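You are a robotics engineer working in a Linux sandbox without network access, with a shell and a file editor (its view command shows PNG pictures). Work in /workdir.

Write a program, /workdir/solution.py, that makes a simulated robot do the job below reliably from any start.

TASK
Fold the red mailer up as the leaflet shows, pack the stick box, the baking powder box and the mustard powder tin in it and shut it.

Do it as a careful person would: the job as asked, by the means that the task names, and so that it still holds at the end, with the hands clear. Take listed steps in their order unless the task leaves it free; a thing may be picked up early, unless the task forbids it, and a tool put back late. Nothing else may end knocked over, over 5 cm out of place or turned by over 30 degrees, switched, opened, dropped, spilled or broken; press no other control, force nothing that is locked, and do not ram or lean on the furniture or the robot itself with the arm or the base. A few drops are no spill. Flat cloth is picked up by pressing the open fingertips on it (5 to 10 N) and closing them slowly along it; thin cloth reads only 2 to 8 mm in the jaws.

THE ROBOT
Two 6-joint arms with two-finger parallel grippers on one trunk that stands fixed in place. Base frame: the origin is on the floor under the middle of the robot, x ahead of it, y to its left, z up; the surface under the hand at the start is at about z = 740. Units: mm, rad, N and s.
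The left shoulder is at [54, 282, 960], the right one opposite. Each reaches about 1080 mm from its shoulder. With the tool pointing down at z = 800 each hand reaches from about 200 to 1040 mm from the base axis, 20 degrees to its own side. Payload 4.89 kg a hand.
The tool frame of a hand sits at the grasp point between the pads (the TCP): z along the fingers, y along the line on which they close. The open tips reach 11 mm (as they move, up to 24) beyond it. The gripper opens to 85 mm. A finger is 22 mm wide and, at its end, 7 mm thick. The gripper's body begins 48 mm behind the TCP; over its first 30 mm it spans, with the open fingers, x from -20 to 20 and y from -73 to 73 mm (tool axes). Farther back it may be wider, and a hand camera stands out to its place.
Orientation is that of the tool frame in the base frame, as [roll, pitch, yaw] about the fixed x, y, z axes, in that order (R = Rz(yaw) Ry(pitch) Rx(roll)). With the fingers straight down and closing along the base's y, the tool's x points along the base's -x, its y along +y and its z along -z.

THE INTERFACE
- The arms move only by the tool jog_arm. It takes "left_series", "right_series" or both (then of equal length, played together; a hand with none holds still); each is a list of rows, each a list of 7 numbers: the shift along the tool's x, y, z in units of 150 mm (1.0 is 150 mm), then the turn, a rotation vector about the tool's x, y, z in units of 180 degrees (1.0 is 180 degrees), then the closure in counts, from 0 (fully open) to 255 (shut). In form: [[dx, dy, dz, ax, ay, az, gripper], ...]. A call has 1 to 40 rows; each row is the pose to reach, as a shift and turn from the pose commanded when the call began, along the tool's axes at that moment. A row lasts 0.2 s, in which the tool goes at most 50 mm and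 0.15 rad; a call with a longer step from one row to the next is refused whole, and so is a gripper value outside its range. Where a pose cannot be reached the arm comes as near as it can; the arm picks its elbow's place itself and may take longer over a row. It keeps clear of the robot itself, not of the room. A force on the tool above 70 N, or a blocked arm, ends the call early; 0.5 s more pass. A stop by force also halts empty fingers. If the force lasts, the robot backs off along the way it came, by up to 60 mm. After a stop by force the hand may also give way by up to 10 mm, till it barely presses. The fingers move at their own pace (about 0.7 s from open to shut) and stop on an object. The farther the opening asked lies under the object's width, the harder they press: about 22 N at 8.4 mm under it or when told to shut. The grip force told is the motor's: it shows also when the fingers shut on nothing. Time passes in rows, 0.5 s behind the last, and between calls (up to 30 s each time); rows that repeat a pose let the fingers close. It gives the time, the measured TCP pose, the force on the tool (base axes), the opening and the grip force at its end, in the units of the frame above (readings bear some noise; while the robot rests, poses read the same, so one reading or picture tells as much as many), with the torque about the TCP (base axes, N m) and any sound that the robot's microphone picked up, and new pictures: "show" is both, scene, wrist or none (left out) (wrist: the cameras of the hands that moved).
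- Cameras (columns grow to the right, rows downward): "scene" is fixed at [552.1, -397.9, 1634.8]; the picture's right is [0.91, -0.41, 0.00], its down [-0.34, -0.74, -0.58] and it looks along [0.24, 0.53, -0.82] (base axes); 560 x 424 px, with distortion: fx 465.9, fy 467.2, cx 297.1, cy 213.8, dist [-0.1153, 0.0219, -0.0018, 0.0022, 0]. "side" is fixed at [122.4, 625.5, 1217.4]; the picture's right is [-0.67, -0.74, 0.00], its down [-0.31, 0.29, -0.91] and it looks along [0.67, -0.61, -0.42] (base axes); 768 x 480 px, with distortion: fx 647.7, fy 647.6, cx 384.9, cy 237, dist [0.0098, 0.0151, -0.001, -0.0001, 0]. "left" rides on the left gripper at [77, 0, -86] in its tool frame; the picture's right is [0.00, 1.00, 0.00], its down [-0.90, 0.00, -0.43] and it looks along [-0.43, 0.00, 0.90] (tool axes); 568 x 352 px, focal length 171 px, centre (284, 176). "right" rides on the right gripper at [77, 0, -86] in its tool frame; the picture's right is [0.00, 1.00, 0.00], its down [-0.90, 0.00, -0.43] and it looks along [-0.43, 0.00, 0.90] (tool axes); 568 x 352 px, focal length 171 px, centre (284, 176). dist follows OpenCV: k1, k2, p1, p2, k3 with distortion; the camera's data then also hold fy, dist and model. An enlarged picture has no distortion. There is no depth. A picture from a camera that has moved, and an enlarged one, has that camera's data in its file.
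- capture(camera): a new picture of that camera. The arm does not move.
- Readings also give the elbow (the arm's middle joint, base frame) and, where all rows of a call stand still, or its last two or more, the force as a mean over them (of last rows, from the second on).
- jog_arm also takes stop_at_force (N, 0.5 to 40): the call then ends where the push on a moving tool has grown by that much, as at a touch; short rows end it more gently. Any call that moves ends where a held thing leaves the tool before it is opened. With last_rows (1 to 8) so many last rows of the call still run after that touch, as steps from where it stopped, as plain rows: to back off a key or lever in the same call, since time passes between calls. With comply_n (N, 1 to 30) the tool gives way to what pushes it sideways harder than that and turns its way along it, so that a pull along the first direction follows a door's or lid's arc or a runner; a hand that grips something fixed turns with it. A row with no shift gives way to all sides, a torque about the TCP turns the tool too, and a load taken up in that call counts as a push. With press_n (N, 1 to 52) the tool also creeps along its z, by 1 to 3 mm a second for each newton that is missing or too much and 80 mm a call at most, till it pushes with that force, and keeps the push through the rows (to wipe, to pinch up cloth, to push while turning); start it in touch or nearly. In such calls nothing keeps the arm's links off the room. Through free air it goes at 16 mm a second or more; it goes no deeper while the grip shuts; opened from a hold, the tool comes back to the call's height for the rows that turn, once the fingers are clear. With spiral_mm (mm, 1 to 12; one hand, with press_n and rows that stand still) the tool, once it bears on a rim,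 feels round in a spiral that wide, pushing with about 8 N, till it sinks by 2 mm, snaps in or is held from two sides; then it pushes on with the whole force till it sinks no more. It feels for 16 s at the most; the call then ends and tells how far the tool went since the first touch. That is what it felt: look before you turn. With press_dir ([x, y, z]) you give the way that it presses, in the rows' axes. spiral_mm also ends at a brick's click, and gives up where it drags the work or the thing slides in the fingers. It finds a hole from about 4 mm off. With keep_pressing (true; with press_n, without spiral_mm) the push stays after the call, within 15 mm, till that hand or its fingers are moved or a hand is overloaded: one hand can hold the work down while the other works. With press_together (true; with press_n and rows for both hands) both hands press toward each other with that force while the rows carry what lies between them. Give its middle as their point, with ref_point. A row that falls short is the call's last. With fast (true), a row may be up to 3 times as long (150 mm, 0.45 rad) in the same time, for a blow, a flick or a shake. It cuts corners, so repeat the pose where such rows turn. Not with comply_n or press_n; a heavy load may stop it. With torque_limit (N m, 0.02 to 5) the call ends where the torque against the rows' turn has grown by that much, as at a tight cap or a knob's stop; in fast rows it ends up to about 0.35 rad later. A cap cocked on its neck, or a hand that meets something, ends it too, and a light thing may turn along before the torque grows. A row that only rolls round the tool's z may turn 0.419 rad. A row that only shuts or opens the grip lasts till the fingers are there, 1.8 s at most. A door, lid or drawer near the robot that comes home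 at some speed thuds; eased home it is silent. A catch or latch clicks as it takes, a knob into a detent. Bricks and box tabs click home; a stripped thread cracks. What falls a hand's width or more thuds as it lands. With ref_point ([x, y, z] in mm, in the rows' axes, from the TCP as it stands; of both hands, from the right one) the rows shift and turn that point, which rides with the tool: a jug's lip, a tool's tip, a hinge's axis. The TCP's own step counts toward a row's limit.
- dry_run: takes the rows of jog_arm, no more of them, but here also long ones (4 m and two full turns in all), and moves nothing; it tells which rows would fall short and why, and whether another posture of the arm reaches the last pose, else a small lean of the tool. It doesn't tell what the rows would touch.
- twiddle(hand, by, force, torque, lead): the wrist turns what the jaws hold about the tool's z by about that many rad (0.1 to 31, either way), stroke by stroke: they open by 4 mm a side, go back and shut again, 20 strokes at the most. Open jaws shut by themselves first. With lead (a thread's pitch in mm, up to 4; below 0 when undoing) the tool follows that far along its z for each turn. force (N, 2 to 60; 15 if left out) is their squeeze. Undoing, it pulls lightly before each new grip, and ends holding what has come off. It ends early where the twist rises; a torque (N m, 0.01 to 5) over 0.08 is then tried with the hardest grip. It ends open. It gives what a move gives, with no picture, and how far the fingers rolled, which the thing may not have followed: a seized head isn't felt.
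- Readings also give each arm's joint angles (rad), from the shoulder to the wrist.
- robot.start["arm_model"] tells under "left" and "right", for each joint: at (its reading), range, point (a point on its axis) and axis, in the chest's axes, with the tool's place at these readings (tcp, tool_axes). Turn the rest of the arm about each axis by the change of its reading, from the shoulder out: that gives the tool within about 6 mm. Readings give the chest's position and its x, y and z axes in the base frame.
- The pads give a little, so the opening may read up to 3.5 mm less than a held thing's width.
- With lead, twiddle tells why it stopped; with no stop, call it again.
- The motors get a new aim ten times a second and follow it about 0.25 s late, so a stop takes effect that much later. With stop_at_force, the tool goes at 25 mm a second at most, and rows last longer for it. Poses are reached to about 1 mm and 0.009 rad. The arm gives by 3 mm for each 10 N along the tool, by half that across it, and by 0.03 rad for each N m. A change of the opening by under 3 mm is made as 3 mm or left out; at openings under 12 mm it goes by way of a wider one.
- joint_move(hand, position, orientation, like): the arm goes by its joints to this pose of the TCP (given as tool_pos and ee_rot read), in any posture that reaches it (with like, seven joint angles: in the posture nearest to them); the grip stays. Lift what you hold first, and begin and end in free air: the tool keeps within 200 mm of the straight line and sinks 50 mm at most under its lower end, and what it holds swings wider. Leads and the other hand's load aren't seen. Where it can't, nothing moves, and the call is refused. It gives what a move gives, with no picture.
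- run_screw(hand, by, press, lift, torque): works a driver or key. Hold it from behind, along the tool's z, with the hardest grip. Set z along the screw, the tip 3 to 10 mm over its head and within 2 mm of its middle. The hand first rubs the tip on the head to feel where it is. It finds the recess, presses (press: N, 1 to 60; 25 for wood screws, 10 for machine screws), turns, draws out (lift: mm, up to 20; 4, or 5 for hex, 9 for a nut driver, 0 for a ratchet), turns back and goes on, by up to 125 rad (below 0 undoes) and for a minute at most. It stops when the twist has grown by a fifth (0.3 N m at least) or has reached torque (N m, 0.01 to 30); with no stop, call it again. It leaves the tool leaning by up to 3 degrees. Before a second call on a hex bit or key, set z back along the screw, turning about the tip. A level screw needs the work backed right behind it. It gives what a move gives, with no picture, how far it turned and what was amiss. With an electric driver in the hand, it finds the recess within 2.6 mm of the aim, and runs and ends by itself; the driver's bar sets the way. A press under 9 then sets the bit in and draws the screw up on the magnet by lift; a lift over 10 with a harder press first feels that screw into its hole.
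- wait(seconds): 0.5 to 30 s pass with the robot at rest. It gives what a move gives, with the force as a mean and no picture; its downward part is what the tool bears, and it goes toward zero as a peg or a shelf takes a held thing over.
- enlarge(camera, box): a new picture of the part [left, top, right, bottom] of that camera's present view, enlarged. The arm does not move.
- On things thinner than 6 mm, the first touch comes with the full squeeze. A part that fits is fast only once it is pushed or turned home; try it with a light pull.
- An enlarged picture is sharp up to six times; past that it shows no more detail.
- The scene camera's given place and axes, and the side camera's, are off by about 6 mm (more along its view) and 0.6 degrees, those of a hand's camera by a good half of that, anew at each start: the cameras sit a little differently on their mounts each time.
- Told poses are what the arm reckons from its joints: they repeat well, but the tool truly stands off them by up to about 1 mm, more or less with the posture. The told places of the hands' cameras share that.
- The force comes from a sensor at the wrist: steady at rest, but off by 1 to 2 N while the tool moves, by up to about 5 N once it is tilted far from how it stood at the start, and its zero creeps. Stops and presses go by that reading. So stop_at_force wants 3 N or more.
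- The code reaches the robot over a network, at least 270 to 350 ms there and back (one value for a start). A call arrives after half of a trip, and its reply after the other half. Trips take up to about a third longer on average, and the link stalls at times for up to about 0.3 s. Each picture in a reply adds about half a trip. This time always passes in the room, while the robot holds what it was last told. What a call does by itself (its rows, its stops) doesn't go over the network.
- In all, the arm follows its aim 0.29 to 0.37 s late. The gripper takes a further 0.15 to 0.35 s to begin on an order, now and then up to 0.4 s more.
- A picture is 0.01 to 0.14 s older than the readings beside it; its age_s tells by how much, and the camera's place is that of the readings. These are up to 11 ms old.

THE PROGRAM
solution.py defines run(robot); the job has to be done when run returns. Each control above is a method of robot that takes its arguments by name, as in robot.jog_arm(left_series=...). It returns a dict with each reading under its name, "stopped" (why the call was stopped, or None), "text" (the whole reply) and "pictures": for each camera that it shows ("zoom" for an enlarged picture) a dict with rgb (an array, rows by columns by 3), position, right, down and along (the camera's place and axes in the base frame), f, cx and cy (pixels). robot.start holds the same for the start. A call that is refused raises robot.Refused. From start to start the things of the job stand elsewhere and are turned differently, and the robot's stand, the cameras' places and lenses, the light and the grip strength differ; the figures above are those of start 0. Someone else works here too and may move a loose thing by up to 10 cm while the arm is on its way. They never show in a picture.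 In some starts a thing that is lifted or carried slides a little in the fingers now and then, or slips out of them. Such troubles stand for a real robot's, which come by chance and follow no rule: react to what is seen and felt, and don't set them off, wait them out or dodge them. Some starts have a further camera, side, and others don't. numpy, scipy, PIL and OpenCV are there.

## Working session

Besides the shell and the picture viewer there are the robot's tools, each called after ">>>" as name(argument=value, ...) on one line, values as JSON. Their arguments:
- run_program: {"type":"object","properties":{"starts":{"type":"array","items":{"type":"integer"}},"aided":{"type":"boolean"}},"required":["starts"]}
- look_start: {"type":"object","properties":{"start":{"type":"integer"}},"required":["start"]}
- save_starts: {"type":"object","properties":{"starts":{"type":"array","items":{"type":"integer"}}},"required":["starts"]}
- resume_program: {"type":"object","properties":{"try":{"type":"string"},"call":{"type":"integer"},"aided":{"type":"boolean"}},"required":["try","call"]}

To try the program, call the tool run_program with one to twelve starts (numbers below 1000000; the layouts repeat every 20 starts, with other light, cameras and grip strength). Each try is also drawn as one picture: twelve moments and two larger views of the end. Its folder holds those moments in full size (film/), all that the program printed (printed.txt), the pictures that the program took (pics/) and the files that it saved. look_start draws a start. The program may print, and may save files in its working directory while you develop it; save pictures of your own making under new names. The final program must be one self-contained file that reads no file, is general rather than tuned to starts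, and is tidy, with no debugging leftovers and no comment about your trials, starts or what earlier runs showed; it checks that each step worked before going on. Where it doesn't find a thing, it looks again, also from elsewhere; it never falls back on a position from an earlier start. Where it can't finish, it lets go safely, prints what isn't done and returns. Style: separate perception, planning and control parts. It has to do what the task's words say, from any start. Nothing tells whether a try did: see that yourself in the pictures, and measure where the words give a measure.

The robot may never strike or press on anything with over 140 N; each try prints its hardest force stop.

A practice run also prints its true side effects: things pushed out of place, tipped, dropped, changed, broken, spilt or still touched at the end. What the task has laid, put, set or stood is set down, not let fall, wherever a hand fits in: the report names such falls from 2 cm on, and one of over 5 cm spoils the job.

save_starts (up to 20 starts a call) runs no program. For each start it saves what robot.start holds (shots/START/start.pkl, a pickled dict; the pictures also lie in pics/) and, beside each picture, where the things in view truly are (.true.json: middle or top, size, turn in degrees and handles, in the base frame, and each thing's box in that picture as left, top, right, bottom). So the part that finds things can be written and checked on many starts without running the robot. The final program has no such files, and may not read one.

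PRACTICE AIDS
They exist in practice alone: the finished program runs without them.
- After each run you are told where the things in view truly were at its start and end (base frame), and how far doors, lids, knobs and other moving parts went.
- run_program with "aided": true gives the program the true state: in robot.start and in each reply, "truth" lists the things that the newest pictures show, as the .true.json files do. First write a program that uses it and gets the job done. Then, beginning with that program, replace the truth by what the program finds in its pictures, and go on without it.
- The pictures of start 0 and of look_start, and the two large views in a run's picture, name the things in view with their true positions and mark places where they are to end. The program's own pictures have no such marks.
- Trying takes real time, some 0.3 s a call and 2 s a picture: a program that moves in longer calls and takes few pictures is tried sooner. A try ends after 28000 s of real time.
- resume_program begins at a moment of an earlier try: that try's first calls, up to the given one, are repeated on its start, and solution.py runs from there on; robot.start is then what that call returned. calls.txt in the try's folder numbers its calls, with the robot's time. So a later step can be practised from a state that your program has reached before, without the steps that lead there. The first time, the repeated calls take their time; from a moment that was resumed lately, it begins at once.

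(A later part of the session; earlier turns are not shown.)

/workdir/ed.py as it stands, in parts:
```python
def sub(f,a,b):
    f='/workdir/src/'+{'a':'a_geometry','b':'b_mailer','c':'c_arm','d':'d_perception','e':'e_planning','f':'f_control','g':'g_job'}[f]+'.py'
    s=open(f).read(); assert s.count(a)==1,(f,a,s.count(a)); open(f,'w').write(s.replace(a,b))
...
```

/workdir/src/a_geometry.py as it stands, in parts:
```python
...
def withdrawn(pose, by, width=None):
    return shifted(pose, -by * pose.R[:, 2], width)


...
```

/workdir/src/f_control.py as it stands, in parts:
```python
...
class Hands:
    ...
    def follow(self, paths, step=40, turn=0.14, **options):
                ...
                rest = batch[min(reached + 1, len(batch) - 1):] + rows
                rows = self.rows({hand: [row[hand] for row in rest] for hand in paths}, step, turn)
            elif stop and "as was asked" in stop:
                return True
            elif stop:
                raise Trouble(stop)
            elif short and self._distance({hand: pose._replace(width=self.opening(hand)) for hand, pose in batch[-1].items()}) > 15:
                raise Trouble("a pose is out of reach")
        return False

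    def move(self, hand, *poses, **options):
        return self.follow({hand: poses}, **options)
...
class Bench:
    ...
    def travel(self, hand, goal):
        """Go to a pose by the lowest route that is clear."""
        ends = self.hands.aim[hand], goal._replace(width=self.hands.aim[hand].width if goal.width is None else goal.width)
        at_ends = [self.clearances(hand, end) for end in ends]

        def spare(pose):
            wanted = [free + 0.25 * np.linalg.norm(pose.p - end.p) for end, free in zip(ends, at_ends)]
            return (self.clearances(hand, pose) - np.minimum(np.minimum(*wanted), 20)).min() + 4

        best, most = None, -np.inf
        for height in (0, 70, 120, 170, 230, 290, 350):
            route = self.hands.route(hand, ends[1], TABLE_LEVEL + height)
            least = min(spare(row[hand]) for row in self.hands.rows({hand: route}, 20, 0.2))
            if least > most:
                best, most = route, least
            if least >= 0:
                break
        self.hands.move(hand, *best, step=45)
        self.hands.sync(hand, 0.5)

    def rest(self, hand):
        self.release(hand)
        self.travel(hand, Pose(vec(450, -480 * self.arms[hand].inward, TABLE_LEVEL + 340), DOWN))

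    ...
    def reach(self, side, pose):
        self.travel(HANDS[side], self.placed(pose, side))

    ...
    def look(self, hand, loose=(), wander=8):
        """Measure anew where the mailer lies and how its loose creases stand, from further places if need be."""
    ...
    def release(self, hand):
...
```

```bash
cd /workdir && cat src/g_job.py
```

```text
# ======================================================================================
# The job
# ======================================================================================
# Each step goes by the measured state, skips what is done and raises Trouble where it didn't work, so it can be run again.

def require(condition, complaint):
    if not condition:
        raise Trouble(complaint)


def find_everything(bench):
    views = bench.survey()
    for offset in (-70, 70, None):
        bench.table = Table(views, TABLE_LEVEL)
        cover, bench.mailer = bench.table.find_blank()
        if cover > 0.5:
            break
        require(offset, "the mailer isn't to be found")
        views = bench.survey(offset)
    bench.table.find_leaflet(bench.mailer)
    bench.calibrate()
    for view in views:
        view.correct(bench.errors[view.hand])
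    for thing in THINGS:
        bench.search(thing, views)


def park(bench, thing, span):
    """Carry a thing, low over the table, to a spot outside a span."""
    def plan(hand):
        return plan_parking(bench.arms[hand], bench.table, bench.mailer, bench.others(thing), thing, bench.things[thing], span)

    hand, grip = bench.pick(thing, lambda hand: plan(hand)[0])
    _, spot, put = plan(hand)
    bench.carry(hand, grip.width, *bench.hands.route(hand, shifted(put, 12 * EZ, 0), grip.p[2] + 24))
    bench.lower(hand, put)
    bench.things[thing] = spot
    bench.release(hand)


def clear_the_way(bench):
    span = working_span(bench.mailer, working_frame(bench.table), bench.table)
    for thing in sorted(THINGS, key=lambda thing: -abs(bench.things[thing].origin[1])):
        if intrusion(thing, bench.things[thing], span) > 8:
            park(bench, thing, span)


def pry(bench, hand, flap, side, camera=1):
    """Raise a flat flap by friction on its cut edge and crease it over, while the other hand holds the card down."""
    hands = bench.hands
    (start, *up), over, off = ([bench.placed(pose, side) for pose in way] for way in prying(flap, camera))
    inward = bench.mailer.frame.R @ (PANELS[flap.name].outward * (-side, -1, 0))
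    bench.travel(hand, shifted(start, 60 * EZ))
    if bench.angle(flap.name, side) < 14:
        hands.move(hand, shifted(start, 6 * EZ))
        hands.move(hand, shifted(start, -5 * EZ), step=1, stop_at_force=4)
        for newtons in (*range(6, flap.push - 3, 8), flap.push):
            hands.press(hand, newtons, inward)
            require((hands.aim[hand].p - start.p) @ inward < 35, "the fingers found no hold on the card's edge")
        edge = hands.aim[hand]
        hands.move(hand, *[shifted(edge, height * EZ) for height in range(1, flap.lift + 1)],
                   press_n=flap.push, press_dir=list(map(float, inward @ edge.R)))
        hands.move(hand, *up, step=6)
        hands.sync(hand)
    hands.move(hand, *over, step=6)
    hands.move(hand, *off, step=15)
    bench.expect(flap_angles(flap, flap.rest), side)
    bench.look(hand, [sided(flap.name, side)])
    require(raised(bench, flap, side), "a flap didn't come up")


def raised(bench, flap, side):
    return sum(bench.angle(name, side) for name in flap_angles(flap, 0)) > flap.rest - 17


def raise_a_flap(bench, flaps):
    """See that one of these flaps stands up from the blank, wherever that lies; returns the flap and its side."""
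    for flap, side in flaps:
        if raised(bench, flap, side):
            return flap, side
    flap, side, hand, camera, R = plan_prying(bench.arms, bench.table, bench.mailer.frame, flaps)
    bench.rest(hand)
    planned_at = bench.mailer.frame
    bench.hold_down(other(hand), flap, bench.placed(standing(flap.anchor, R, 5), side), flap.press)
    bench.look(hand)
    require(apart(planned_at, bench.mailer.frame) < 15, "the blank has moved")
    pry(bench, hand, flap, side, camera)
    return flap, side


def place_the_blank(bench):
    """Draw the blank by a raised flap to where both arms can fold it."""
    goal = working_frame(bench.table)
    for _ in range(5):
        if apart(bench.mailer.frame, goal) < 20:
            return
        flap, side = raise_a_flap(bench, list(product((FRONT_FLAP, WING_FLAP), (1, -1))))
        hand, camera, frames = plan_drag(bench.arms, bench.table, bench.mailer, goal, flap, side)
        bench.release(hand)
        bench.rest(other(hand))
        bench.look(hand, [sided(flap.name, side)])
        require(apart(frames[0], bench.mailer.frame) < 30, "the blank has moved")
        way = [mirrored(pose, side) for pose in handle_grip(flap, camera)]
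        bench.travel(hand, bench.placed(way[0]))
        bench.hands.move(hand, *map(bench.placed, way[1:]), step=15)
        bench.pinch(hand, "raised flap", 1, 6)
        eased = shifted(way[-1], EZ * np.clip(0.3 * bench.hands.force(hand)[2], 0, 4), 0)
        bench.hands.move(hand, *[frame.pose(eased) for frame in frames], step=12, turn=0.06)
        bench.mailer = Mailer(frames[-1], bench.mailer.angles)
        bench.hands.move(hand, *map(bench.placed, way[::-1]), step=10)
        bench.look(hand, [sided(flap.name, side)], 25)
    raise Trouble("the blank doesn't come to its place")


def hold_side(bench, side):
    """Hold the blank down by the flat side panel opposite the hand that works."""
    pose = bench.placed(standing((-200, 0), leaning(25, 180, FRONT), 5), side)
    if bench.hold_down(HANDS[-side], "side panel", pose, 30):
        bench.look(HANDS[side])


def crease(bench, side, pushing, angles, entry, back, step=8):
    """Get behind a flap by way of the entry offsets, push it from the first angle to the second, and let it return to the third."""
    first, most, last = angles
    bench.reach(side, shifted(pushing(first), entry[0]))
    bench.work(side, [shifted(pushing(first), entry[1]), pushing(first)], step=20)
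    bench.work(side, map(pushing, np.linspace(first, most, 24)), step=step)
    bench.work(side, map(pushing, np.linspace(most, last, 10)), step=2 * step)
    bench.draw_back(HANDS[side], back)


def lift_the_lid(bench, side):
    """Crease the back wall's fold by lifting the lid by its raised wing."""
    hand = HANDS[side]
    bench.hold_down(other(hand), "base", bench.placed(standing((-30, -10), leaning(35, 180, FRONT), 5), side), 30)
    bench.look(hand, [sided(WING, side)])
    back, wing = bench.angle("back"), bench.angle(WING, side)
    bench.reach(side, wing_grip(back, wing, 85, 40))
    bench.work(side, [wing_grip(back, wing, 27, 40), wing_grip(back, wing)], step=20)
    bench.pinch(hand, "wing", 1, 6)
    bench.work(side, [wing_grip(angle, wing) for angle in np.linspace(back, 70, 16)], step=10)
    bench.work(side, [wing_grip(angle, wing) for angle in np.linspace(70, 35, 6)], step=20)
    bench.draw_back(hand, 60, 40)
    bench.expect({"back": 32})
    bench.look(hand, ["back", sided(WING, side)])
    require(bench.angle("back") > 22, "the lid didn't come up")


def raise_the_walls(bench):
    raise_a_flap(bench, [(FRONT_FLAP, 1), (FRONT_FLAP, -1)])
    side = 1 if bench.angle("back") > 22 else raise_a_flap(bench, [(WING_FLAP, 1), (WING_FLAP, -1)])[1]
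    if bench.angle("back") <= 22:
        lift_the_lid(bench, side)
    if bench.angle("back") < 66:
        hold_side(bench, side)
        crease(bench, side, pushing_back_wall, (20, 165, 65), (vec(110, 0, 20), vec(90, 0, 0)), 130, 15)
        bench.expect({"back": 77})
        bench.look(HANDS[side], ["back", "front", sided(WING, side)])
        require(bench.angle("back") >= 66, "the back wall doesn't stay up")
    if bench.angle("front") < 68:
        hold_side(bench, side)
        crease(bench, side, pushing_front_wall, (bench.angle("front") - 20, 160, 65), (vec(0, -40, 30), vec(0, -25, 5)), 70)
        bench.expect({"front": 78})
        bench.look(HANDS[side], ["front", "back"])
        require(bench.angle("front") >= 68, "the front wall doesn't stay up")


def turn_in_the_ears(bench):
    for side in (1, -1):
        ears = [ear for ear in (FRONT_EAR, BACK_EAR) if bench.angle(ear, side) < 72]
        if ears:
            hold_side(bench, side)
            for ear in ears:
                crease(bench, side, lambda angle: pushing_ear(ear, angle), (-25, 168, 70), (vec(90, 0, 50), vec(45, 0, 5)), 130)
                bench.expect({ear: 85}, side)
            bench.look(HANDS[side], ["front", "back"] + [sided(ear, side) for ear in ears])
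            require(all(bench.angle(ear, side) >= 72 for ear in ears), "an ear doesn't stay in")


def hold_ears(bench, side):
    """Press on the ears of a side, which sets the front and back wall upright for the other side's inner wall."""
    hand, hands = HANDS[side], bench.hands
    for _ in range(3):
        bench.release(hand)
        bench.look(hand, ["front", "back"])
        poses = [on_ears(*walls) for walls in np.linspace((bench.angle("front"), bench.angle("back")), (90, 90), 5)]
        bench.reach(side, shifted(poses[0], 45 * EZ))
        bench.holds[hand] = Hold("ears", None, 60, 60)
        bench.work(side, [shifted(poses[0], 14 * EZ)])
        bench.work(side, [shifted(poses[0], -16 * EZ)], step=3, stop_at_force=4)
        for a, b in zip(poses, poses[1:]):
            hands.press(hand, 8, rows=2, width=b.width, by=(bench.placed(b, side).p - bench.placed(a, side).p) * (1, 1, 0))
        hands.press(hand, 20, rows=6, keep_pressing=True)
        if abs(hands.aim[hand].p[2] - bench.placed(poses[-1], side).p[2] + 3) < 6:
            return
    raise Trouble("the fingers find no hold on the ears")


def locked(bench, side):
    return abs(bench.angle(OUTER, side) - 90) < 12 and abs(sum(bench.angle(name, side) for name in (OUTER, TOP, INNER)) - 270) < 25


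def fold_side(bench, side):
    """Raise the outer wall, roll the inner wall over the ears and press its tabs into the slots."""
    if locked(bench, side):
        return
    hand, hands, creases = HANDS[side], bench.hands, [sided(name, side) for name in (OUTER, INNER)]
    if locked(bench, -side):
        bench.hold_wall(-side, standing((EAR_X, -5), leaning(30, -90, FRONT), 35, 10))
    else:
        inside = standing(INNER_FLAP.anchor, leaning(15, 205, heading(220)), 5)
        bench.hold_down(other(hand), "inside", bench.placed(inside, side), INNER_FLAP.press, 120)
    bench.look(hand, ["front", "back"])
    if bench.angle(OUTER, side) < 28:
        if not raised(bench, INNER_FLAP, side):
            pry(bench, hand, INNER_FLAP, side)
        bench.reach(side, inner_wall_grip(0, 75, 110, 40))
        bench.work(side, [inner_wall_grip(0, 75, width=40)], step=20)
        bench.pinch(hand, "inner wall", 1, 6)
        bench.work(side, [inner_wall_grip(outer, 75 + outer / 4) for outer in (*range(11, 89, 11), 75, 60, 50)], step=20)
        bench.draw_back(hand, 45, 50)
        bench.expect(side_angles(38, 87, 6), side)
        bench.look(hand, creases)
        require(bench.angle(OUTER, side) >= 28, "the outer wall doesn't stay up")
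    start = rolling(45, 138)
    bench.reach(side, shifted(start, vec(70, 0, 15)))
    bench.work(side, [shifted(start, 45 * EX), start], step=12)
    bench.holds[hand] = Hold("rolled wall", 55, 80, 0)
    bench.work(side, [rolling(*row) for row in stages([(45, 138), (70, 158), (90, 180), (90, 200), (90, 215)], 4)], step=12)
    bench.expect({**side_angles(90, 213, 7), FRONT_EAR: 90, BACK_EAR: 90}, side)
    if not locked(bench, -side):
        hold_ears(bench, -side)
    bench.work(side, [rolling(*row) for row in stages([(90, 215), (90, 235), (90, 250), (90, 260)], 4)], step=12)
    bench.work(side, [locking(28, hands.aim[hand].width)])
    bench.pinch(hand, "doubled wall", 6, 14)
    hands.set_opening(hand, 15)
    bench.work(side, [locking(13, 15)], step=5)
    clicks = hands.clicks
    hands.press(hand, 20)
    for newtons in (35, 45):
        hands.press(hand, newtons)
        hands.press(hand, newtons, width=0)
        hands.press(hand, newtons, rows=6, width=16)
        if hands.clicks >= clicks + 2:
            break
    hands.move(hand, shifted(hands.aim[hand], 10 * EZ))
    hands.sync(hand)
    bench.release(hand)
    if not locked(bench, -side):
        bench.release(other(hand))
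    bench.expect({name: 90 for name in WALLS_UP}, side)
    bench.look(hand, ["front", "back", *creases])
    require(locked(bench, side), "the side wall's tabs didn't go home")


def fold_the_sides(bench):
    for side in (1, -1):
        fold_side(bench, side)


def fold_wings_and_tuck(bench):
    for side in (-1, 1):
        if bench.angle(WING, side) < 80:
            bench.release(HANDS[side])
            bench.hold_wall(-side, wall_grip(30))
            bench.look(HANDS[side], [sided(WING, side), "lid"])
            start = pushing_wing(-15)
            crease(bench, side, pushing_wing, (-15, 182, 80), (-50 * start.R[:, 2], -25 * start.R[:, 2]), 60, 12)
            bench.expect({WING: 91}, side)
            bench.look(HANDS[side], [sided(WING, side), "lid"])
            require(bench.angle(WING, side) >= 80, "a wing doesn't stay in")
    if bench.angle("tuck") < 30 or bench.angle("lid") > -26:
        bench.release("right")
        if bench.hold_wall(-1, wall_grip(30)):
            bench.look("right", ["lid", "tuck"])
        now = bench.angle("lid"), bench.angle("tuck")
        bench.reach(1, tuck_grip(*now, 115, 50))
        bench.work(1, [tuck_grip(*now, width=50)], step=20)
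        bench.pinch("right", "tuck flap", 1, 6)
        bench.work(1, [tuck_grip(*row) for row in stages([now, (-72, 88), (-36, 44)], 10)], step=12)
        bench.draw_back("right", 60, 50)
        bench.expect({"lid": -35, "tuck": 44})
        bench.look("right", ["lid", "tuck"])
        require(bench.angle("tuck") >= 30 and bench.angle("lid") <= -26, "the lid doesn't stay back")


def look_inside(bench, hand):
    """Measure the box from above; returns the places in its frame of the things that lie in it."""
    bench.release(other(hand))
    bench.travel(hand, bench.placed(OVERHEAD))
    view = bench.view(hand, around(bench.mailer.frame.point([(0, 0, 0), (0, 0, 70)]), 125))
    if not bench.locate(view):
        bench.look(hand, wander=25)
    frame, inside = bench.mailer.frame, {}
    for thing in THINGS:
        for overlap, at in find_thing(view, thing, TABLE_LEVEL + CARD)[:1]:
            if overlap > 0.6 and np.all(np.abs(frame.local(at.origin)[:2]) < (90, 55)):
                bench.things[thing], inside[thing] = at, Frame(frame.local(at.origin), at.yaw - frame.yaw)
    return inside


def put_in(bench, packing):
    thing, hands = packing.thing, bench.hands

    def plan(hand):
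        grip = plan_packing_grip(bench.arms[hand], bench.table, bench.mailer, bench.others(thing), packing, bench.things[thing])
        require(grip, f"the {thing.name} can't be gripped where it lies")
        return grip

    hand, grip = bench.pick(thing, plan)
    put = standing(packing.spot, packing.R, CARD + 8, grip.width)
    beside = shifted(put, vec(200 * bench.arms[hand].inward, -70, 22), 0)
    bench.carry(hand, grip.width, *hands.route(hand, bench.placed(beside), grip.p[2] + 24))
    bench.carry(hand, grip.width, *[bench.placed(pose) for pose in (shifted(beside, 63 * EZ), shifted(put, vec(0, -70, 85)), shifted(put, 85 * EZ))])
    short = bench.lower(hand, bench.placed(put))
    require(short < 12, f"the {thing.name} doesn't go into the box")
    hands.set_opening(hand, grip.width + 5)
    del bench.holds[hand]
    hands.move(hand, bench.placed(shifted(put, 95 * EZ, grip.width + 5)), step=15)
    return hand


def pack(bench, packing):
    """Put a thing in and push it to its place, clear of the next one's spot."""
    thing, push = packing.thing, packing.push
    hand = bench.hand_for(thing) if thing in bench.things else "right"
    bench.rest(other(hand))
    inside = look_inside(bench, hand)
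    if thing not in inside:
        hand = put_in(bench, packing)
        inside = look_inside(bench, hand)
        require(thing in inside, f"the {thing.name} isn't to be seen in the box")
    for _ in range(3):
        place = inside[thing].origin
        if not push or place @ push.way > push.goal - 5:
            break
        start = max(push.start, place @ push.way - push.gap - 6)
        bench.travel(hand, bench.placed(pushing_thing(push, place, start, 105)))
        poses = [pushing_thing(push, place, along) for along in (start, push.goal - push.gap, push.goal - push.gap - 4)]
        bench.hands.move(hand, bench.placed(shifted(poses[0], 16 * EZ)), step=15)
        require(not bench.hands.move(hand, bench.placed(poses[0]), step=6, stop_at_force=5), "the fingers don't fit in")
        bench.hands.move(hand, *map(bench.placed, poses[1:]), step=8)
        bench.hands.move(hand, bench.placed(shifted(poses[-1], 100 * EZ)), step=20)
        inside = look_inside(bench, hand)
        require(thing in inside, f"the {thing.name} isn't to be seen in the box")
    require(fits_in(thing, inside[thing]), f"the {thing.name} lies in the lid's way")


def pack_the_things(bench):
    for packing in PACKINGS:
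        pack(bench, packing)


def shut_the_lid(bench):
    if bench.angle("lid") > 84:
        return
    hands = bench.hands
    bench.hold_wall(-1, wall_grip(30))
    bench.look("right", ["lid", "tuck"])
    lid, tuck = bench.angle("lid"), bench.angle("tuck")
    keys = [(lid, tuck, 50)] + [key for key in ((-16, 44, 50), (0, 52, 52), (12, 68, 50)) if key[0] > lid and key[1] >= tuck - 5]
    start = lowering_lid(*keys[0])
    bench.reach(1, shifted(start, vec(0, 15, 30)))
    bench.work(1, [shifted(start, 15 * EY), start], step=15)
    bench.work(1, [lowering_lid(*row) for row in stages(keys + [(14, 85, 48), (14, 100, 46), (14, 114, 44)], 5)], step=10)
    bench.rest("left")
    bench.work(1, [lowering_lid(*row) for row in stages([(14, 114, 44), (30, 114, 40), (45, 114, 38), (55, 114, 36), (66, 114, 34)], 5)], step=10)
    bench.work(1, [tucking(*row) for row in stages([(66, 114, 34, 34), (73, 106, 27, 36), (79, 98, 17, 40)], 5)], step=10)
    bench.work(1, [pressing_lid(*row) for row in stages([(79, 46), (82, 85)], 9) + [(85, 85), (88, 85), (90, 85)]], step=6)
    hands.press("right", 10, rows=5)
    hands.move("right", shifted(hands.aim["right"], 40 * EZ), step=8)
    hands.sync("right")
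    hands.move("right", shifted(hands.aim["right"], bench.mailer.frame.R @ vec(0, -100, 120)))
    bench.expect({"lid": 90, "tuck": 88})
    bench.look("right", ["lid", "tuck"], 15)
    require(bench.angle("lid") > 84, "the lid doesn't stay shut")


def recover(bench):
    """Let go of everything and measure the mailer afresh."""
    for hand in bench.arms:
        bench.let_go(hand)
    if bench.mailer is not None:
        bench.rest("left")
        bench.look("right", [name for name in HINGES if name not in (TOP, sided(TOP, -1))], 25)


STEPS = (("find the mailer and the things", find_everything), ("clear the way", clear_the_way),
         ("draw the blank to the middle", place_the_blank), ("raise the front and back wall", raise_the_walls),
         ("turn in the ears", turn_in_the_ears), ("fold the side walls", fold_the_sides),
         ("fold the wings and the tuck flap", fold_wings_and_tuck), ("pack the things", pack_the_things),
         ("shut the lid", shut_the_lid))


def run(robot):
    bench = Bench(robot)
    for index, (name, step) in enumerate(STEPS):
        for tries_left in (3, 2, 1, 0):
            try:
                step(bench)
                break
            except (Trouble, robot.Refused) as trouble:
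                print(f"{name}: {trouble}")
                try:
                    recover(bench)
                except (Trouble, robot.Refused) as trouble:
                    print(f"{name}: {trouble}")
                if not tries_left:
                    print("Not done:", "; ".join(name for name, _ in STEPS[index:]))
                    return
    for hand in bench.arms:
        bench.rest(hand)
    print("The mailer is folded, packed and shut.")
```

```bash
cd /workdir && cat dev.py build.py lg.sh ed.py peek.py; ls runs | tail -15
```

```text
# ---------------- development harness ----------------
import pickle as _pk, time as _tm
_VERBOSE = True; _now = [None]
np.set_printoptions(precision=1, suppress=True, linewidth=220)
_N = {'front wall': 'front', 'back wall': 'back', 'lid': 'lid', 'tuck flap': 'tuck'}
for _a, _s in (('right', 1), ('left', -1)):
    _N.update({f'{_a} {k}': (v, _s) for k, v in (('front ear', 'front ear'), ('back ear', 'back ear'), ('outer wall', 'outer'), ('wall top', 'top'), ('inner wall', 'inner'), ('lid wing', 'wing'))})
def _ab(n): return n[:2] if isinstance(n, str) else ''.join(w[0] for w in n[0].split()) + 'RL'[n[1] < 0]
class _Spy:
    def __init__(s, r): s.r, s.start, s.Refused, s.n, s.truth = r, r.start, r.Refused, _N0, {}
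    def __getattr__(s, k):
        def call(**kw):
            with open('states.pkl', 'ab') as f: _pk.dump((s.n, _now[0], _state(_bench)), f)
            s.n += 1
            rep = getattr(s.r, k)(**kw)
            if rep.get('truth'): s.truth = {t['name'].replace('red mailer ', ''): t for t in rep['truth']}
            if rep.get('stopped') and 'as was asked' not in rep['stopped']: _log('STOP', rep['stopped'][:150])
            for l in rep['text'].splitlines():
                if l.startswith('heard') or 'short by' in l: _log(l[:150])
            if _VERBOSE and k == 'jog_arm' and _bench.mailer is not None:
                h = [x[:-7] for x in kw if x.endswith('_series')][0]; F = _bench.mailer.frame; m = s.truth.get('red mailer', {})
                with open('calls_log.txt', 'a') as f: print(f'[{s.n}]', h[0], len(kw[h + '_series']), kw.get('press_n', ''), F.local(rep[h + '_tool_pos']), 'F', np.array(rep[h + '_wrist_force']) @ F.R, 'w', rep[h + '_gripper_width'],
                    m.get('centre', ''), m.get('yaw', ''), m.get('tilt', ''), ' '.join(f"{_ab(k)}={s.truth[n]['now']:.0f}" for n, k in _N.items() if abs(s.truth.get(n, {}).get('now', 0)) > 4), file=f)
            return rep
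        return call
def _log(*a):
    with open('log.txt', 'a') as f: print(f'[{_spy.n}]', *a, file=f)
def _cmp(m):
    T = _spy.truth; t = T.get('red mailer'); o = ''
    if t: o = f"at {m.values()[[0,1,3]]} err {np.r_[m.frame.origin[:2]-t['centre'][:2], np.degrees(wrap(m.frame.yaw-np.radians(t['yaw'])))]} tilt {t['tilt']} "
    else: o = f"at {m.values()[[0,1,3]]} "
    for n, k in _N.items():
        tr = T.get(n, {}).get('now')
        if abs(m.angles[k]) > 4 or (tr is not None and abs(tr) > 4): o += f"{_ab(k)}={m.angles[k]:.0f}" + (f"/{tr:.0f} " if tr is not None else ' ')
    return o
_locate_mailer = locate_mailer
def locate_mailer(view, prior, loose, errors, wander):
    t = _tm.process_time(); fit = _locate_mailer(view, prior, loose, errors, wander)
    _log('LOOK', view.hand[0], f'sup {support(fit):.2f} mis {mismatch(view, fit.mailer):.3f} {_tm.process_time()-t:.1f}s', _cmp(fit.mailer))
    _pk.dump(dict(hand=view.hand, picture=view.picture, tool=tuple(view.tool), white=_bench.white[view.hand], errors=errors, prior=prior.values(), loose=list(loose), wander=wander,
                  truth=_spy.truth, other=tuple(_bench.hands.aim[other(view.hand)]), fit=fit.mailer.values()), open(f'look{_spy.n:04d}.pkl', 'wb'))
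    return fit
_find_thing = find_thing
def find_thing(view, thing, level, **kw):
    r = _find_thing(view, thing, level, **kw); t = _spy.truth.get(thing.name)
    if r and view.f > 175: _log('THING', thing.name[:5], *[f"{o:.2f} {f.origin[:2]} {np.degrees(f.yaw):.0f}" for o, f in r[:2]], '' if not t else f"true {t['centre']} {t['yaw']} tilt {t['tilt']}")
    return r
def _traced(f, name):
    def g(*a, **k):
        _log('>', name, *[getattr(x, 'name', x) for x in a[1:] if isinstance(x, (str, int, Thing, Flap))])
        try: return f(*a, **k)
        except Trouble as e: _log('TROUBLE', name, e); raise
    return g
_recover = recover
def recover(b):
    if _STOP: raise SystemExit
    _recover(b)
for _n in 'park pry hold_side crease lift_the_lid hold_ears fold_side put_in recover'.split(): globals()[_n] = _traced(globals()[_n], _n)
for _n in 'hold_down hold_wall pick search'.split(): setattr(Bench, _n, _traced(getattr(Bench, _n), _n))
_calibrate = Bench.calibrate
def _cal(self):
    _calibrate(self); t = self.table; _log('CAL', self.errors, _cmp(self.mailer), 'table', t.front, t.back, t.right, t.left)
Bench.calibrate = _cal
_pinch = Bench.pinch
def _pin(self, hand, name, *a):
    try: _pinch(self, hand, name, *a)
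    finally: _log('pinch', name, self.hands.opening(hand), self.hands.force(hand))
Bench.pinch = _pin
def _state(b):
    return dict(errors=b.errors, white=b.white, table=b.table and dict(front=b.table.front, back=b.table.back, left=b.table.left, right=b.table.right), mailer=b.mailer and b.mailer.values(),
                things={k.name: (*v.origin, v.yaw) for k, v in b.things.items()}, holds={h: (v[0] if isinstance(v[0], str) else 'x', *v[1:]) for h, v in b.holds.items()},
                aim={h: (a.p, a.R, a.width) for h, a in b.hands.aim.items()}, model=b.hands.robot.start['arm_model'], size=b.hands.readings['size'], f=b.hands.readings['f'],
                readings={k: v for k, v in b.hands.readings.items() if k.startswith(('left_', 'right_', 'chest'))})
def _stepped(name, f):
    def g(b):
        _log('=====', name); _now[0] = name
        if _STOP and name.startswith(_STOP): raise SystemExit
        return f(b)
    return name, g
STEPS = tuple(_stepped(*s) for s in STEPS)
_init = Bench.__init__
def _binit(self, robot):
    global _bench
    _bench = self
    if _RESUME:
        S = _RESUME[1]; z = np.zeros((*S['size'], 3), np.uint8)
        robot.start = {**S['readings'], 'arm_model': S['model'], 'pictures': {h: dict(rgb=z, f=S['f']) for h in ('left', 'right')}}
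        globals()['table_white'] = lambda *a: None
    _init(self, robot)
    if _RESUME:
        self.errors, self.white, self.holds = S['errors'], S['white'], {h: Hold(*v) for h, v in S['holds'].items()}
        self.table = Table.__new__(Table); self.table.__dict__.update(S['table'], level=TABLE_LEVEL)
        self.mailer = Mailer.from_values(S['mailer']); self.hands.aim = {h: Pose(*a) for h, a in S['aim'].items()}
        self.things = {t: Frame(S['things'][t.name][:3], S['things'][t.name][3]) for t in THINGS if t.name in S['things']}
Bench.__init__ = _binit
_run = run
def run(robot):
    global _spy, STEPS
    _spy = _Spy(robot)
    if _RESUME: STEPS = STEPS[[n for n, _ in STEPS].index(_RESUME[0]):]
    if 'experiment' in globals():
        b = Bench(_spy); _now[0] = _RESUME and _RESUME[0]
        try: experiment(b)
        except Trouble as e: print('TROUBLE', e)
        return
    try: _run(_spy)
    except SystemExit: pass
"""build.py [final] | [stop=prefix] [resume=RUN:call] [extra=file]"""
import sys,glob,pickle,base64,zlib
s=''.join(open(f).read() for f in sorted(glob.glob('/workdir/src/[a-g]_*.py')))
o=dict(a.split('=') if '=' in a else (a,1) for a in sys.argv[1:])
if 'final' not in o:
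    res='None'; n0=0
    if 'resume' in o:
        r,c=o['resume'].split(':'); n0=int(c); f=open(glob.glob(f'/workdir/runs/{r}*/states.pkl')[0],'rb')
        while True:
            n,name,S=pickle.load(f)
            if n==n0: break
        res=f"__import__('pickle').loads(__import__('base64').b64decode({base64.b64encode(pickle.dumps((name,S)))!r}))"
    s+=f"\n_STOP={o.get('stop')!r}\n_N0={n0}\n_RESUME={res}\n"
    if 'extra' in o: s+=open(o['extra']).read()
    s+=open('/workdir/dev.py').read()
open('/workdir/solution.py','w').write(s); compile(s,'s','exec')
#!/bin/sh
# lg.sh RUN [from [to]] : compact log
d=$(ls -d /workdir/runs/$1*|head -1); awk -v a=${2:-0} -v b=${3:-9999} -F'[][]' '$2>=a && $2<=b' $d/${F:-log}.txt | sed 's/ tilt 0 / /; s/(the readings.*//; s/; the commanded.*//' | cut -c1-${W:-210}
def sub(f,a,b):
    f='/workdir/src/'+{'a':'a_geometry','b':'b_mailer','c':'c_arm','d':'d_perception','e':'e_planning','f':'f_control','g':'g_job'}[f]+'.py'
    s=open(f).read(); assert s.count(a)==1,(f,a,s.count(a)); open(f,'w').write(s.replace(a,b))
def between(f,a,b,new):
    f='/workdir/src/'+{'a':'a_geometry','b':'b_mailer','c':'c_arm','d':'d_perception','e':'e_planning','f':'f_control','g':'g_job'}[f]+'.py'
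    s=open(f).read(); assert s.count(a)==1,(f,a,s.count(a)); i=s.index(a); j=s.index(b,i+1) if b else len(s); open(f,'w').write(s[:i]+new+s[j:])
import numpy as np
def run(robot):
    S=robot.start; print({k:S[k] for k in S if k.endswith(('tool_pos','force','width'))})
    for cam in ('scene','side'):
        try: r=robot.capture(camera=cam)
        except robot.Refused: continue
        P=r['pictures'][cam]; T={t['name']:t for t in r['truth']}; c=np.array(T['red mailer']['centre'] if 'red mailer' in T else (600,0,740))+[0,0,40]
        print(cam,T.get('red mailer',{}).get('tilt'),c,' '.join(f"{n[11:]}={t['now']:.0f}" for n,t in T.items() if abs(t.get('now',0))>3))
        d=c-P['position']; z=d@P['along']; u=P['cx']+P['f']*(d@P['right'])/z; v=P['cy']+P['f']*(d@P['down'])/z; w=P['f']*190/z; H,W=P['rgb'].shape[:2]; h=w*H/W
        u=np.clip(u,w,W-w); v=np.clip(v,h,H-h); robot.enlarge(camera=cam,box=[int(u-w),int(v-h),int(u+w),int(v+h)])
    for cam in ('left','right'): robot.capture(camera=cam)
041_start3
042_start3
043_start3
044_start3
045_start14
045_start3
046_start14
046_start3
047_start3
048_start3
049_start3
050_start3
051_start3
052_start3
053_start3
```

```bash
cd /workdir && ./lg.sh 053 140 200; echo; F=calls_log W=190 ./lg.sh 053 165 184; ls runs/053*
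```

```text
[145] LOOK l sup 0.79 mis 0.001 0.6s at [595.2  -0.4 -90. ] err [0.2 0.6 0. ] fr=45/46 ba=77/76 li=9/12 beR=0/-9 wL=40/40 
[145] > hold_side -1
[145] > hold_down right side panel 30
[145] > crease -1 70
[152] LOOK l sup 0.76 mis 0.007 0.5s at [604.7  -1.4 -92.4] err [ 0.7  0.6 -0.4] fr=76/76 ba=74/73 li=11/12 feR=-0/-5 beR=-0/-9 wL=40/40 
[152] ===== turn in the ears
[152] > hold_side 1
[152] > hold_down left side panel 30
[158] LOOK r sup 0.78 mis 0.006 0.5s at [604.7  -1.6 -92.5] err [ 0.7  0.4 -0.5] fr=76/76 ba=73 li=12/12 feR=-6 beR=-2/-9 feL=-1/-5 beL=-1/-9 wL=41/40 
[158] > crease 1 130
[163] > crease 1 130
[170] LOOK r sup 0.82 mis 0.017 0.6s at [604.7  -1.1 -92.5] err [ 0.7  0.9 -0.5] fr=70/70 ba=65/66 li=12 feR=86 beR=84/84 feL=-6/-5 beL=-1/-9 wL=41/40 
[170] > hold_side -1
[170] > hold_down right side panel 30
[170] > crease -1 130
[175] > crease -1 130
[182] LOOK l sup 0.84 mis 0.002 0.6s at [603.3 -18.5 -88.5] err [ 0.3  0.5 -0.5] fr=70 ba=64 li=12/11 feR=86/86 beR=84/84 feL=-5/-5 beL=-4/-6 wL=41/40 
[182] > recover

[165] r 7  [147.6  90.   23.2] F [-1.   0.1  2.2] w 0.0 [604.0, -2.0, 742.0] -92.0 0 feR=86 beR=-9 feL=-5 beL=-9
[166] r 24  [77.6 33.8 33. ] F [ 0.2 -0.9  1.4] w 0.0 [604.0, -2.0, 741.0] -92.0 0 ba=66 feR=86 beR=161 feL=-5 beL=-9
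[167] r 10  [134.3  26.6  34. ] F [-1.5  0.   2.3] w 0.0 [604.0, -2.0, 742.0] -92.0 0 feR=86 beR=84 feL=-5 beL=-9
[168] r 4  [232.5  22.4 118.5] F [-1.4 -0.1  1.9] w 0.0 [604.0, -2.0, 742.0] -92.0 0 beR=84 feL=-5 beL=-9 wL=40
[169] r 10  [167.3  13.4 250.7] F [-0.4  0.3  0.7] w 85.2 [604.0, -2.0, 742.0] -92.0 0 fr=70 ba=66 beR=84 feL=-5 beL=-9 wL=40
[171] l 10  [-235.7  -91.9   63.1] F [ 2.8 -1.8  0.2] w 0.0 [594.0, 1.0, 741.0] -91.0 0 li=11 feR=86 beR=84 feL=-5 beL=-9 wL=40
[172] l 6  [-147.9  -90.9   19.9] F [-1.  -2.4  6.2] w 0.0 [601.0, -15.0, 741.0] -87.0 0 fr=70 ba=65 beR=84 feL=-5 beL=-9 wL=40
[173] l 24  [-78.1 -37.1  28.1] F [ 2.6 -1.2  0.5] w 0.0 [609.0, -13.0, 741.0] -92.0 0 fr=70 ba=65 li=11 feR=86 feL=-5 beL=-9 wL=40
[174] l 10  [-133.7  -27.4   29.7] F [ 2.7 -1.7  0.6] w 0.0 [609.0, -13.0, 741.0] -92.0 0 fr=70 ba=65 li=11 feL=-5 beL=-9 wL=40
[175] l 4  [-232.3  -26.   113.9] F [ 2.6 -1.9  0.9] w 0.0 [609.0, -13.0, 741.0] -92.0 0 li=11 feR=86 beR=84 feL=-5 beL=-9 wL=40
[176] l 10  [-237.5   90.    67.7] F [ 2.6 -2.1  0.2] w 0.0 [609.0, -13.0, 741.0] -92.0 0 li=11 feR=86 beR=84 feL=-5 beL=-9 wL=40
[177] l 7  [-147.3   89.9   20.2] F [ 2.4 -1.8  0.3] w 0.0 [609.0, -13.0, 741.0] -92.0 0 fr=70 ba=65 li=11 feL=-5 beL=-9 wL=40
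[178] l 24  [-76.2  33.5  31.3] F [ 2.5 -1.9  0.6] w 0.0 [603.0, -19.0, 741.0] -88.0 0 fr=70 ba=65 li=11 beR=84 feL=-5 beL=-6 wL=40
[179] l 10  [-134.3   25.7   31.9] F [ 2.8 -2.   0.4] w 0.0 [603.0, -19.0, 741.0] -88.0 0 fr=70 ba=65 li=11 feL=-5 beL=-6 wL=40
[180] l 4  [-232.6   22.4  116.9] F [ 2.8 -2.5  0.4] w 0.0 [603.0, -19.0, 741.0] -88.0 0 li=11 feR=86 beR=84 feL=-5 beL=-6 wL=40
[181] l 10  [-163.5    0.2  249.3] F [ 1.8 -1.2  0.3] w 84.8 [603.0, -19.0, 741.0] -88.0 0 li=11 feR=86 beR=84 feL=-5 beL=-6 wL=40
calls.txt
calls_log.txt
film
film.png
log.txt
look0071.pkl
look0083.pkl
look0088.pkl
look0095.pkl
look0102.pkl
look0113.pkl
look0121.pkl
look0130.pkl
look0138.pkl
look0145.pkl
look0152.pkl
look0158.pkl
look0170.pkl
look0182.pkl
pics
printed.txt
solution.py
states.pkl
```

```bash
cd /workdir && python3 - <<'E'
from ed import *
sub('f','''        """Go to a pose by the lowest route that is clear."""
''','''        """Let go of what the hand holds and go to a pose by the lowest route that is clear."""
        self.release(hand)
''')
sub('f','''    def rest(self, hand):
        self.release(hand)
''','''    def rest(self, hand):
''')
sub('f','''            return False
        self.release(hand)
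        self.travel(hand, withdrawn(pose, back))''','''            return False
        self.travel(hand, withdrawn(pose, back))''')
sub('f','''            return False
        self.release(hand)
        self.reach(side, withdrawn(grip''','''            return False
        self.reach(side, withdrawn(grip''')
sub('g','''        bench.release(hand)
        bench.look(hand, ["front", "back"])
        poses''','''        bench.look(hand, ["front", "back"])
        poses''')
E
python3 build.py stop=pack resume=053:158
```

```text
(no output)
```

>>> resume_program(try="053_start3", call=158, aided=true)

```text
start 3: the program ran to its end; ended at 772 s after 142 calls; force stops 0; side effects: gift box right side is still touched; gift box right inner is still touched; picture: runs/054_start3/film.png
truly, at the start (base frame, mm): red mailer middle [589.0, -41.0, 741.0], turned -79.0 degrees; stick box middle [727.0, 240.0, 749.0], turned 179.0 degrees; red mailer inside top [593.0, -40.0, 743.0], turned -79.0 degrees; baking powder box middle [676.0, -363.0, 749.0], turned -67.0 degrees; mustard powder tin middle [510.0, -275.0, 749.0], turned 58.0 degrees; red mailer right inner wall middle [627.0, -243.0, 741.0], turned to 0.0 degrees (shut 90.0, open 0.0); red mailer left inner wall middle [550.0, 160.0, 741.0], turned to 0.0 degrees (shut 90.0, open 0.0); red mailer right front ear middle [524.0, -176.0, 741.0], turned to -0.0 degrees (shut 90.0, open 0.0); red mailer left back ear middle [653.0, 94.0, 741.0], turned to 0.0 degrees (shut 90.0, open 0.0); red mailer right wall top middle [621.0, -207.0, 741.0], turned to 0.0 degrees (shut 90.0, open 0.0); red mailer left wall top middle [557.0, 125.0, 741.0], turned to 0.0 degrees (shut 90.0, open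 0.0); red mailer left lid wing middle [743.0, 102.0, 741.0], turned to 0.0 degrees (shut 90.0, open 0.0); red mailer left outer wall middle [564.0, 89.0, 741.0], turned to -0.0 degrees (shut 90.0, open 0.0); red mailer right outer wall middle [614.0, -171.0, 741.0], turned to -0.0 degrees (shut 90.0, open 0.0); red mailer left front ear middle [479.0, 60.0, 741.0], turned to -0.0 degrees (shut 90.0, open 0.0); red mailer right back ear middle [698.0, -142.0, 741.0], turned to 0.0 degrees (shut 90.0, open 0.0)
truly, at the end (base frame, mm): red mailer middle [612.0, 4.0, 742.0], turned -97.0 degrees; stick box middle [735.0, 326.0, 749.0], turned 180.0 degrees; red mailer inside top [616.0, 3.0, 743.0], turned -97.0 degrees; baking powder box middle [676.0, -363.0, 749.0], turned -67.0 degrees; mustard powder tin middle [515.0, -342.0, 749.0], turned 43.0 degrees; red mailer right wall top middle [601.0, -91.0, 809.0], turned to 84.8 degrees (shut 90.0, open 0.0); red mailer right front ear middle [569.0, -87.0, 774.0], turned to 89.5 degrees (shut 90.0, open 0.0); red mailer right inner wall middle [601.0, -88.0, 776.0], turned to 95.6 degrees (shut 90.0, open 0.0); red mailer right outer wall middle [600.0, -94.0, 775.0], turned to 89.7 degrees (shut 90.0, open 0.0); red mailer right back ear middle [634.0, -95.0, 775.0], turned to 89.5 degrees (shut 90.0, open 0.0); red mailer right lid wing middle [650.0, -114.0, 863.0], turned to 0.1 degrees (shut 90.0, open 0.0); red mailer front wall middle [556.0, 10.0, 775.0], turned to 89.6 degrees (shut 90.0, open 0.0); red mailer back wall middle [670.0, -3.0, 775.0], turned to 86.6 degrees (shut 90.0, open 0.0); red mailer lid middle [663.0, -3.0, 863.0], turned to 12.5 degrees (shut 90.0, open 0.0); red mailer left lid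 wing middle [650.0, 91.0, 859.0], turned to 80.0 degrees (shut 90.0, open 0.0); red mailer tuck flap middle [650.0, -1.0, 946.0], turned to 0.2 degrees (shut 90.0, open 0.0)
truly, parts that move: red mailer right inner wall turns from 90 (shut) to 0 (open) degrees: 0 at the start, 0 to 135.2 on the way, 95.6 at the end; red mailer left inner wall turns from 90 (shut) to 0 (open) degrees: 0 at the start, 0 to 131.4 on the way, 76.7 at the end; red mailer right front ear turns from 90 (shut) to 0 (open) degrees: -0 at the start, -11.7 to 161.6 on the way, 89.5 at the end; red mailer left back ear turns from 90 (shut) to 0 (open) degrees: 0 at the start, -16.2 to 161 on the way, 84.8 at the end; red mailer right wall top turns from 90 (shut) to 0 (open) degrees: 0 at the start, -1.5 to 88.4 on the way, 84.8 at the end; red mailer left wall top turns from 90 (shut) to 0 (open) degrees: 0 at the start, -0.6 to 69.8 on the way, 39.8 at the end; red mailer left lid wing turns from 90 (shut) to 0 (open) degrees: 0 at the start, 0 to 105 on the way, 80 at the end; red mailer left outer wall turns from 90 (shut) to 0 (open) degrees: -0 at the start, -0 to 90.5 on the way, 57.2 at the end
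fold the side walls: the side wall's tabs didn't go home
```

```bash
cd /workdir && ./lg.sh 054 158 400; ls runs/054*/pics | tail -3
```

```text
[158] ===== turn in the ears
[158] > hold_side 1
[158] > hold_down left side panel 30
[158] > crease 1 130
[165] > crease 1 130
[172] LOOK r sup 0.81 mis 0.017 0.6s at [604.4  -1.1 -92.5] err [ 0.4  0.9 -0.5] fr=69/69 ba=66/66 li=12 feR=85 beR=84/84 feL=-6/-5 beL=-1/-9 wL=41/40 
[172] > hold_side -1
[172] > hold_down right side panel 30
[180] LOOK l sup 0.83 mis 0.002 0.5s at [604.7  -1.  -92.4] err [ 0.7  1.  -0.4] fr=69/69 ba=66/66 li=12/11 feR=83/85 beR=84/84 feL=-6 wL=41/40 
[180] > crease -1 130
[185] > crease -1 130
[192] LOOK l sup 0.81 mis 0.005 0.6s at [605.   -2.  -92.4] err [-0.  -0.  -0.4] fr=69/70 ba=64/65 li=11 feR=83/85 beR=84/84 feL=83 beL=85/84 wL=43/44 
[192] ===== fold the side walls
[192] > fold_side 1
[192] > hold_down left inside 40 120
[200] LOOK r sup 0.84 mis 0.016 0.6s at [604.8  -1.1 -92.5] err [-0.2  0.9 -0.5] fr=70/70 ba=64/65 li=12/11 feR=84/85 beR=84/84 feL=83/85 beL=85/84 wL=43/44 
[200] > pry right ('inner', 1) 1
[211] LOOK r sup 0.82 mis 0.018 0.5s at [605.1  -0.7 -92.5] err [ 0.1  0.3 -0.5] fr=69/70 ba=63/65 li=12/11 feR=84/84 beR=84/84 tR=12 iR=60 feL=83/85 beL=85/84 wL=43/44 
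[214] pinch inner wall 2.8 [-0.8 -1.   0.9]
[219] LOOK r sup 0.82 mis 0.025 0.5s at [605.2  -0.6 -92.5] err [ 0.2  0.4 -0.5] fr=69/70 ba=63/65 li=12/11 feR=84/85 beR=84/84 oR=36/38 tR=6 iR=38 feL=83/85 beL=85/84 wL=43/44 
[222] > hold_ears -1
[226] LOOK l sup 0.83 mis 0.002 0.5s at [605.6   0.  -92.4] err [ 0.6  0.  -0.4] fr=69/70 ba=64/65 li=12/11 feR=90/90 beR=90/90 oR=91/90 tR=7/8 iR=116/116 feL=84 beL=85 wL=44/44 
[236] STOP stopped in row 1 (right hand): the held thing left the tool
[238] pinch doubled wall 9.2 [-0.2 -2.5 -0.7]
[247] heard: click, click
[251] STOP stopped in row 4 (left hand): the held thing left the tool
[255] LOOK r sup 0.61 mis 0.027 0.7s at [612.3   3.4 -97. ] err [0.3 0.4 0. ] fr=85/91 ba=85/88 li=12/8 feR=90 beR=90 oR=90 tR=90/88 iR=97 feL=84/82 beL=84/81 wL=43/27 
[255] > fold_side -1
[255] > hold_wall 1
[258] pinch side wall 9.6 [ 0.  -0.8 -1.2]
[260] LOOK l sup 0.74 mis 0.025 0.5s at [612.8   3.4 -96.8] err [0.8 0.4 0.2] fr=90/91 ba=87/88 li=9/8 feR=90/90 beR=90/90 oR=89/90 tR=90/87 iR=97/93 feL=82 beL=82 wL=43/27 
[260] > pry left ('inner', 1) -1
[271] LOOK l sup 0.81 mis 0.013 0.5s at [612.8   3.1 -96.9] err [0.8 0.1 0.1] fr=90/91 ba=87/88 li=8/8 feR=90/90 beR=90/90 oR=90/90 tR=90/87 iR=97/93 feL=81 beL=81 tL=12 iL=62 wL=40/40 
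[274] pinch inner wall 2.8 [-1.3  0.1  1.1]
[279] LOOK l sup 0.80 mis 0.017 0.5s at [612.5   2.5 -96.8] err [ 0.5 -0.5  0.2] fr=89/90 ba=87/87 li=9/9 feR=90/90 beR=90/90 oR=90/90 tR=90/87 iR=97/94 feL=83 beL=83 oL=35 tL=6 iL=39 wL=39/40 
[284] STOP stopped in row 1 (left hand): the held thing left the tool
[286] pinch doubled wall 9.2 [-0.5  2.5  5.8]
[300] LOOK l sup 0.64 mis 0.041 0.5s at [612.4   3.2 -96.9] err [ 0.4 -0.8  0.1] fr=89/90 ba=87/87 li=12/12 feR=90/90 beR=90/90 oR=90/90 tR=90/85 iR=97/96 feL=90 beL=90 oL=91 tL=90 iL=123 wL=39/80 
[300] TROUBLE fold_side the side wall's tabs didn't go home
[300] > recover
329_zoom.png
351_zoom.json
351_zoom.png
```

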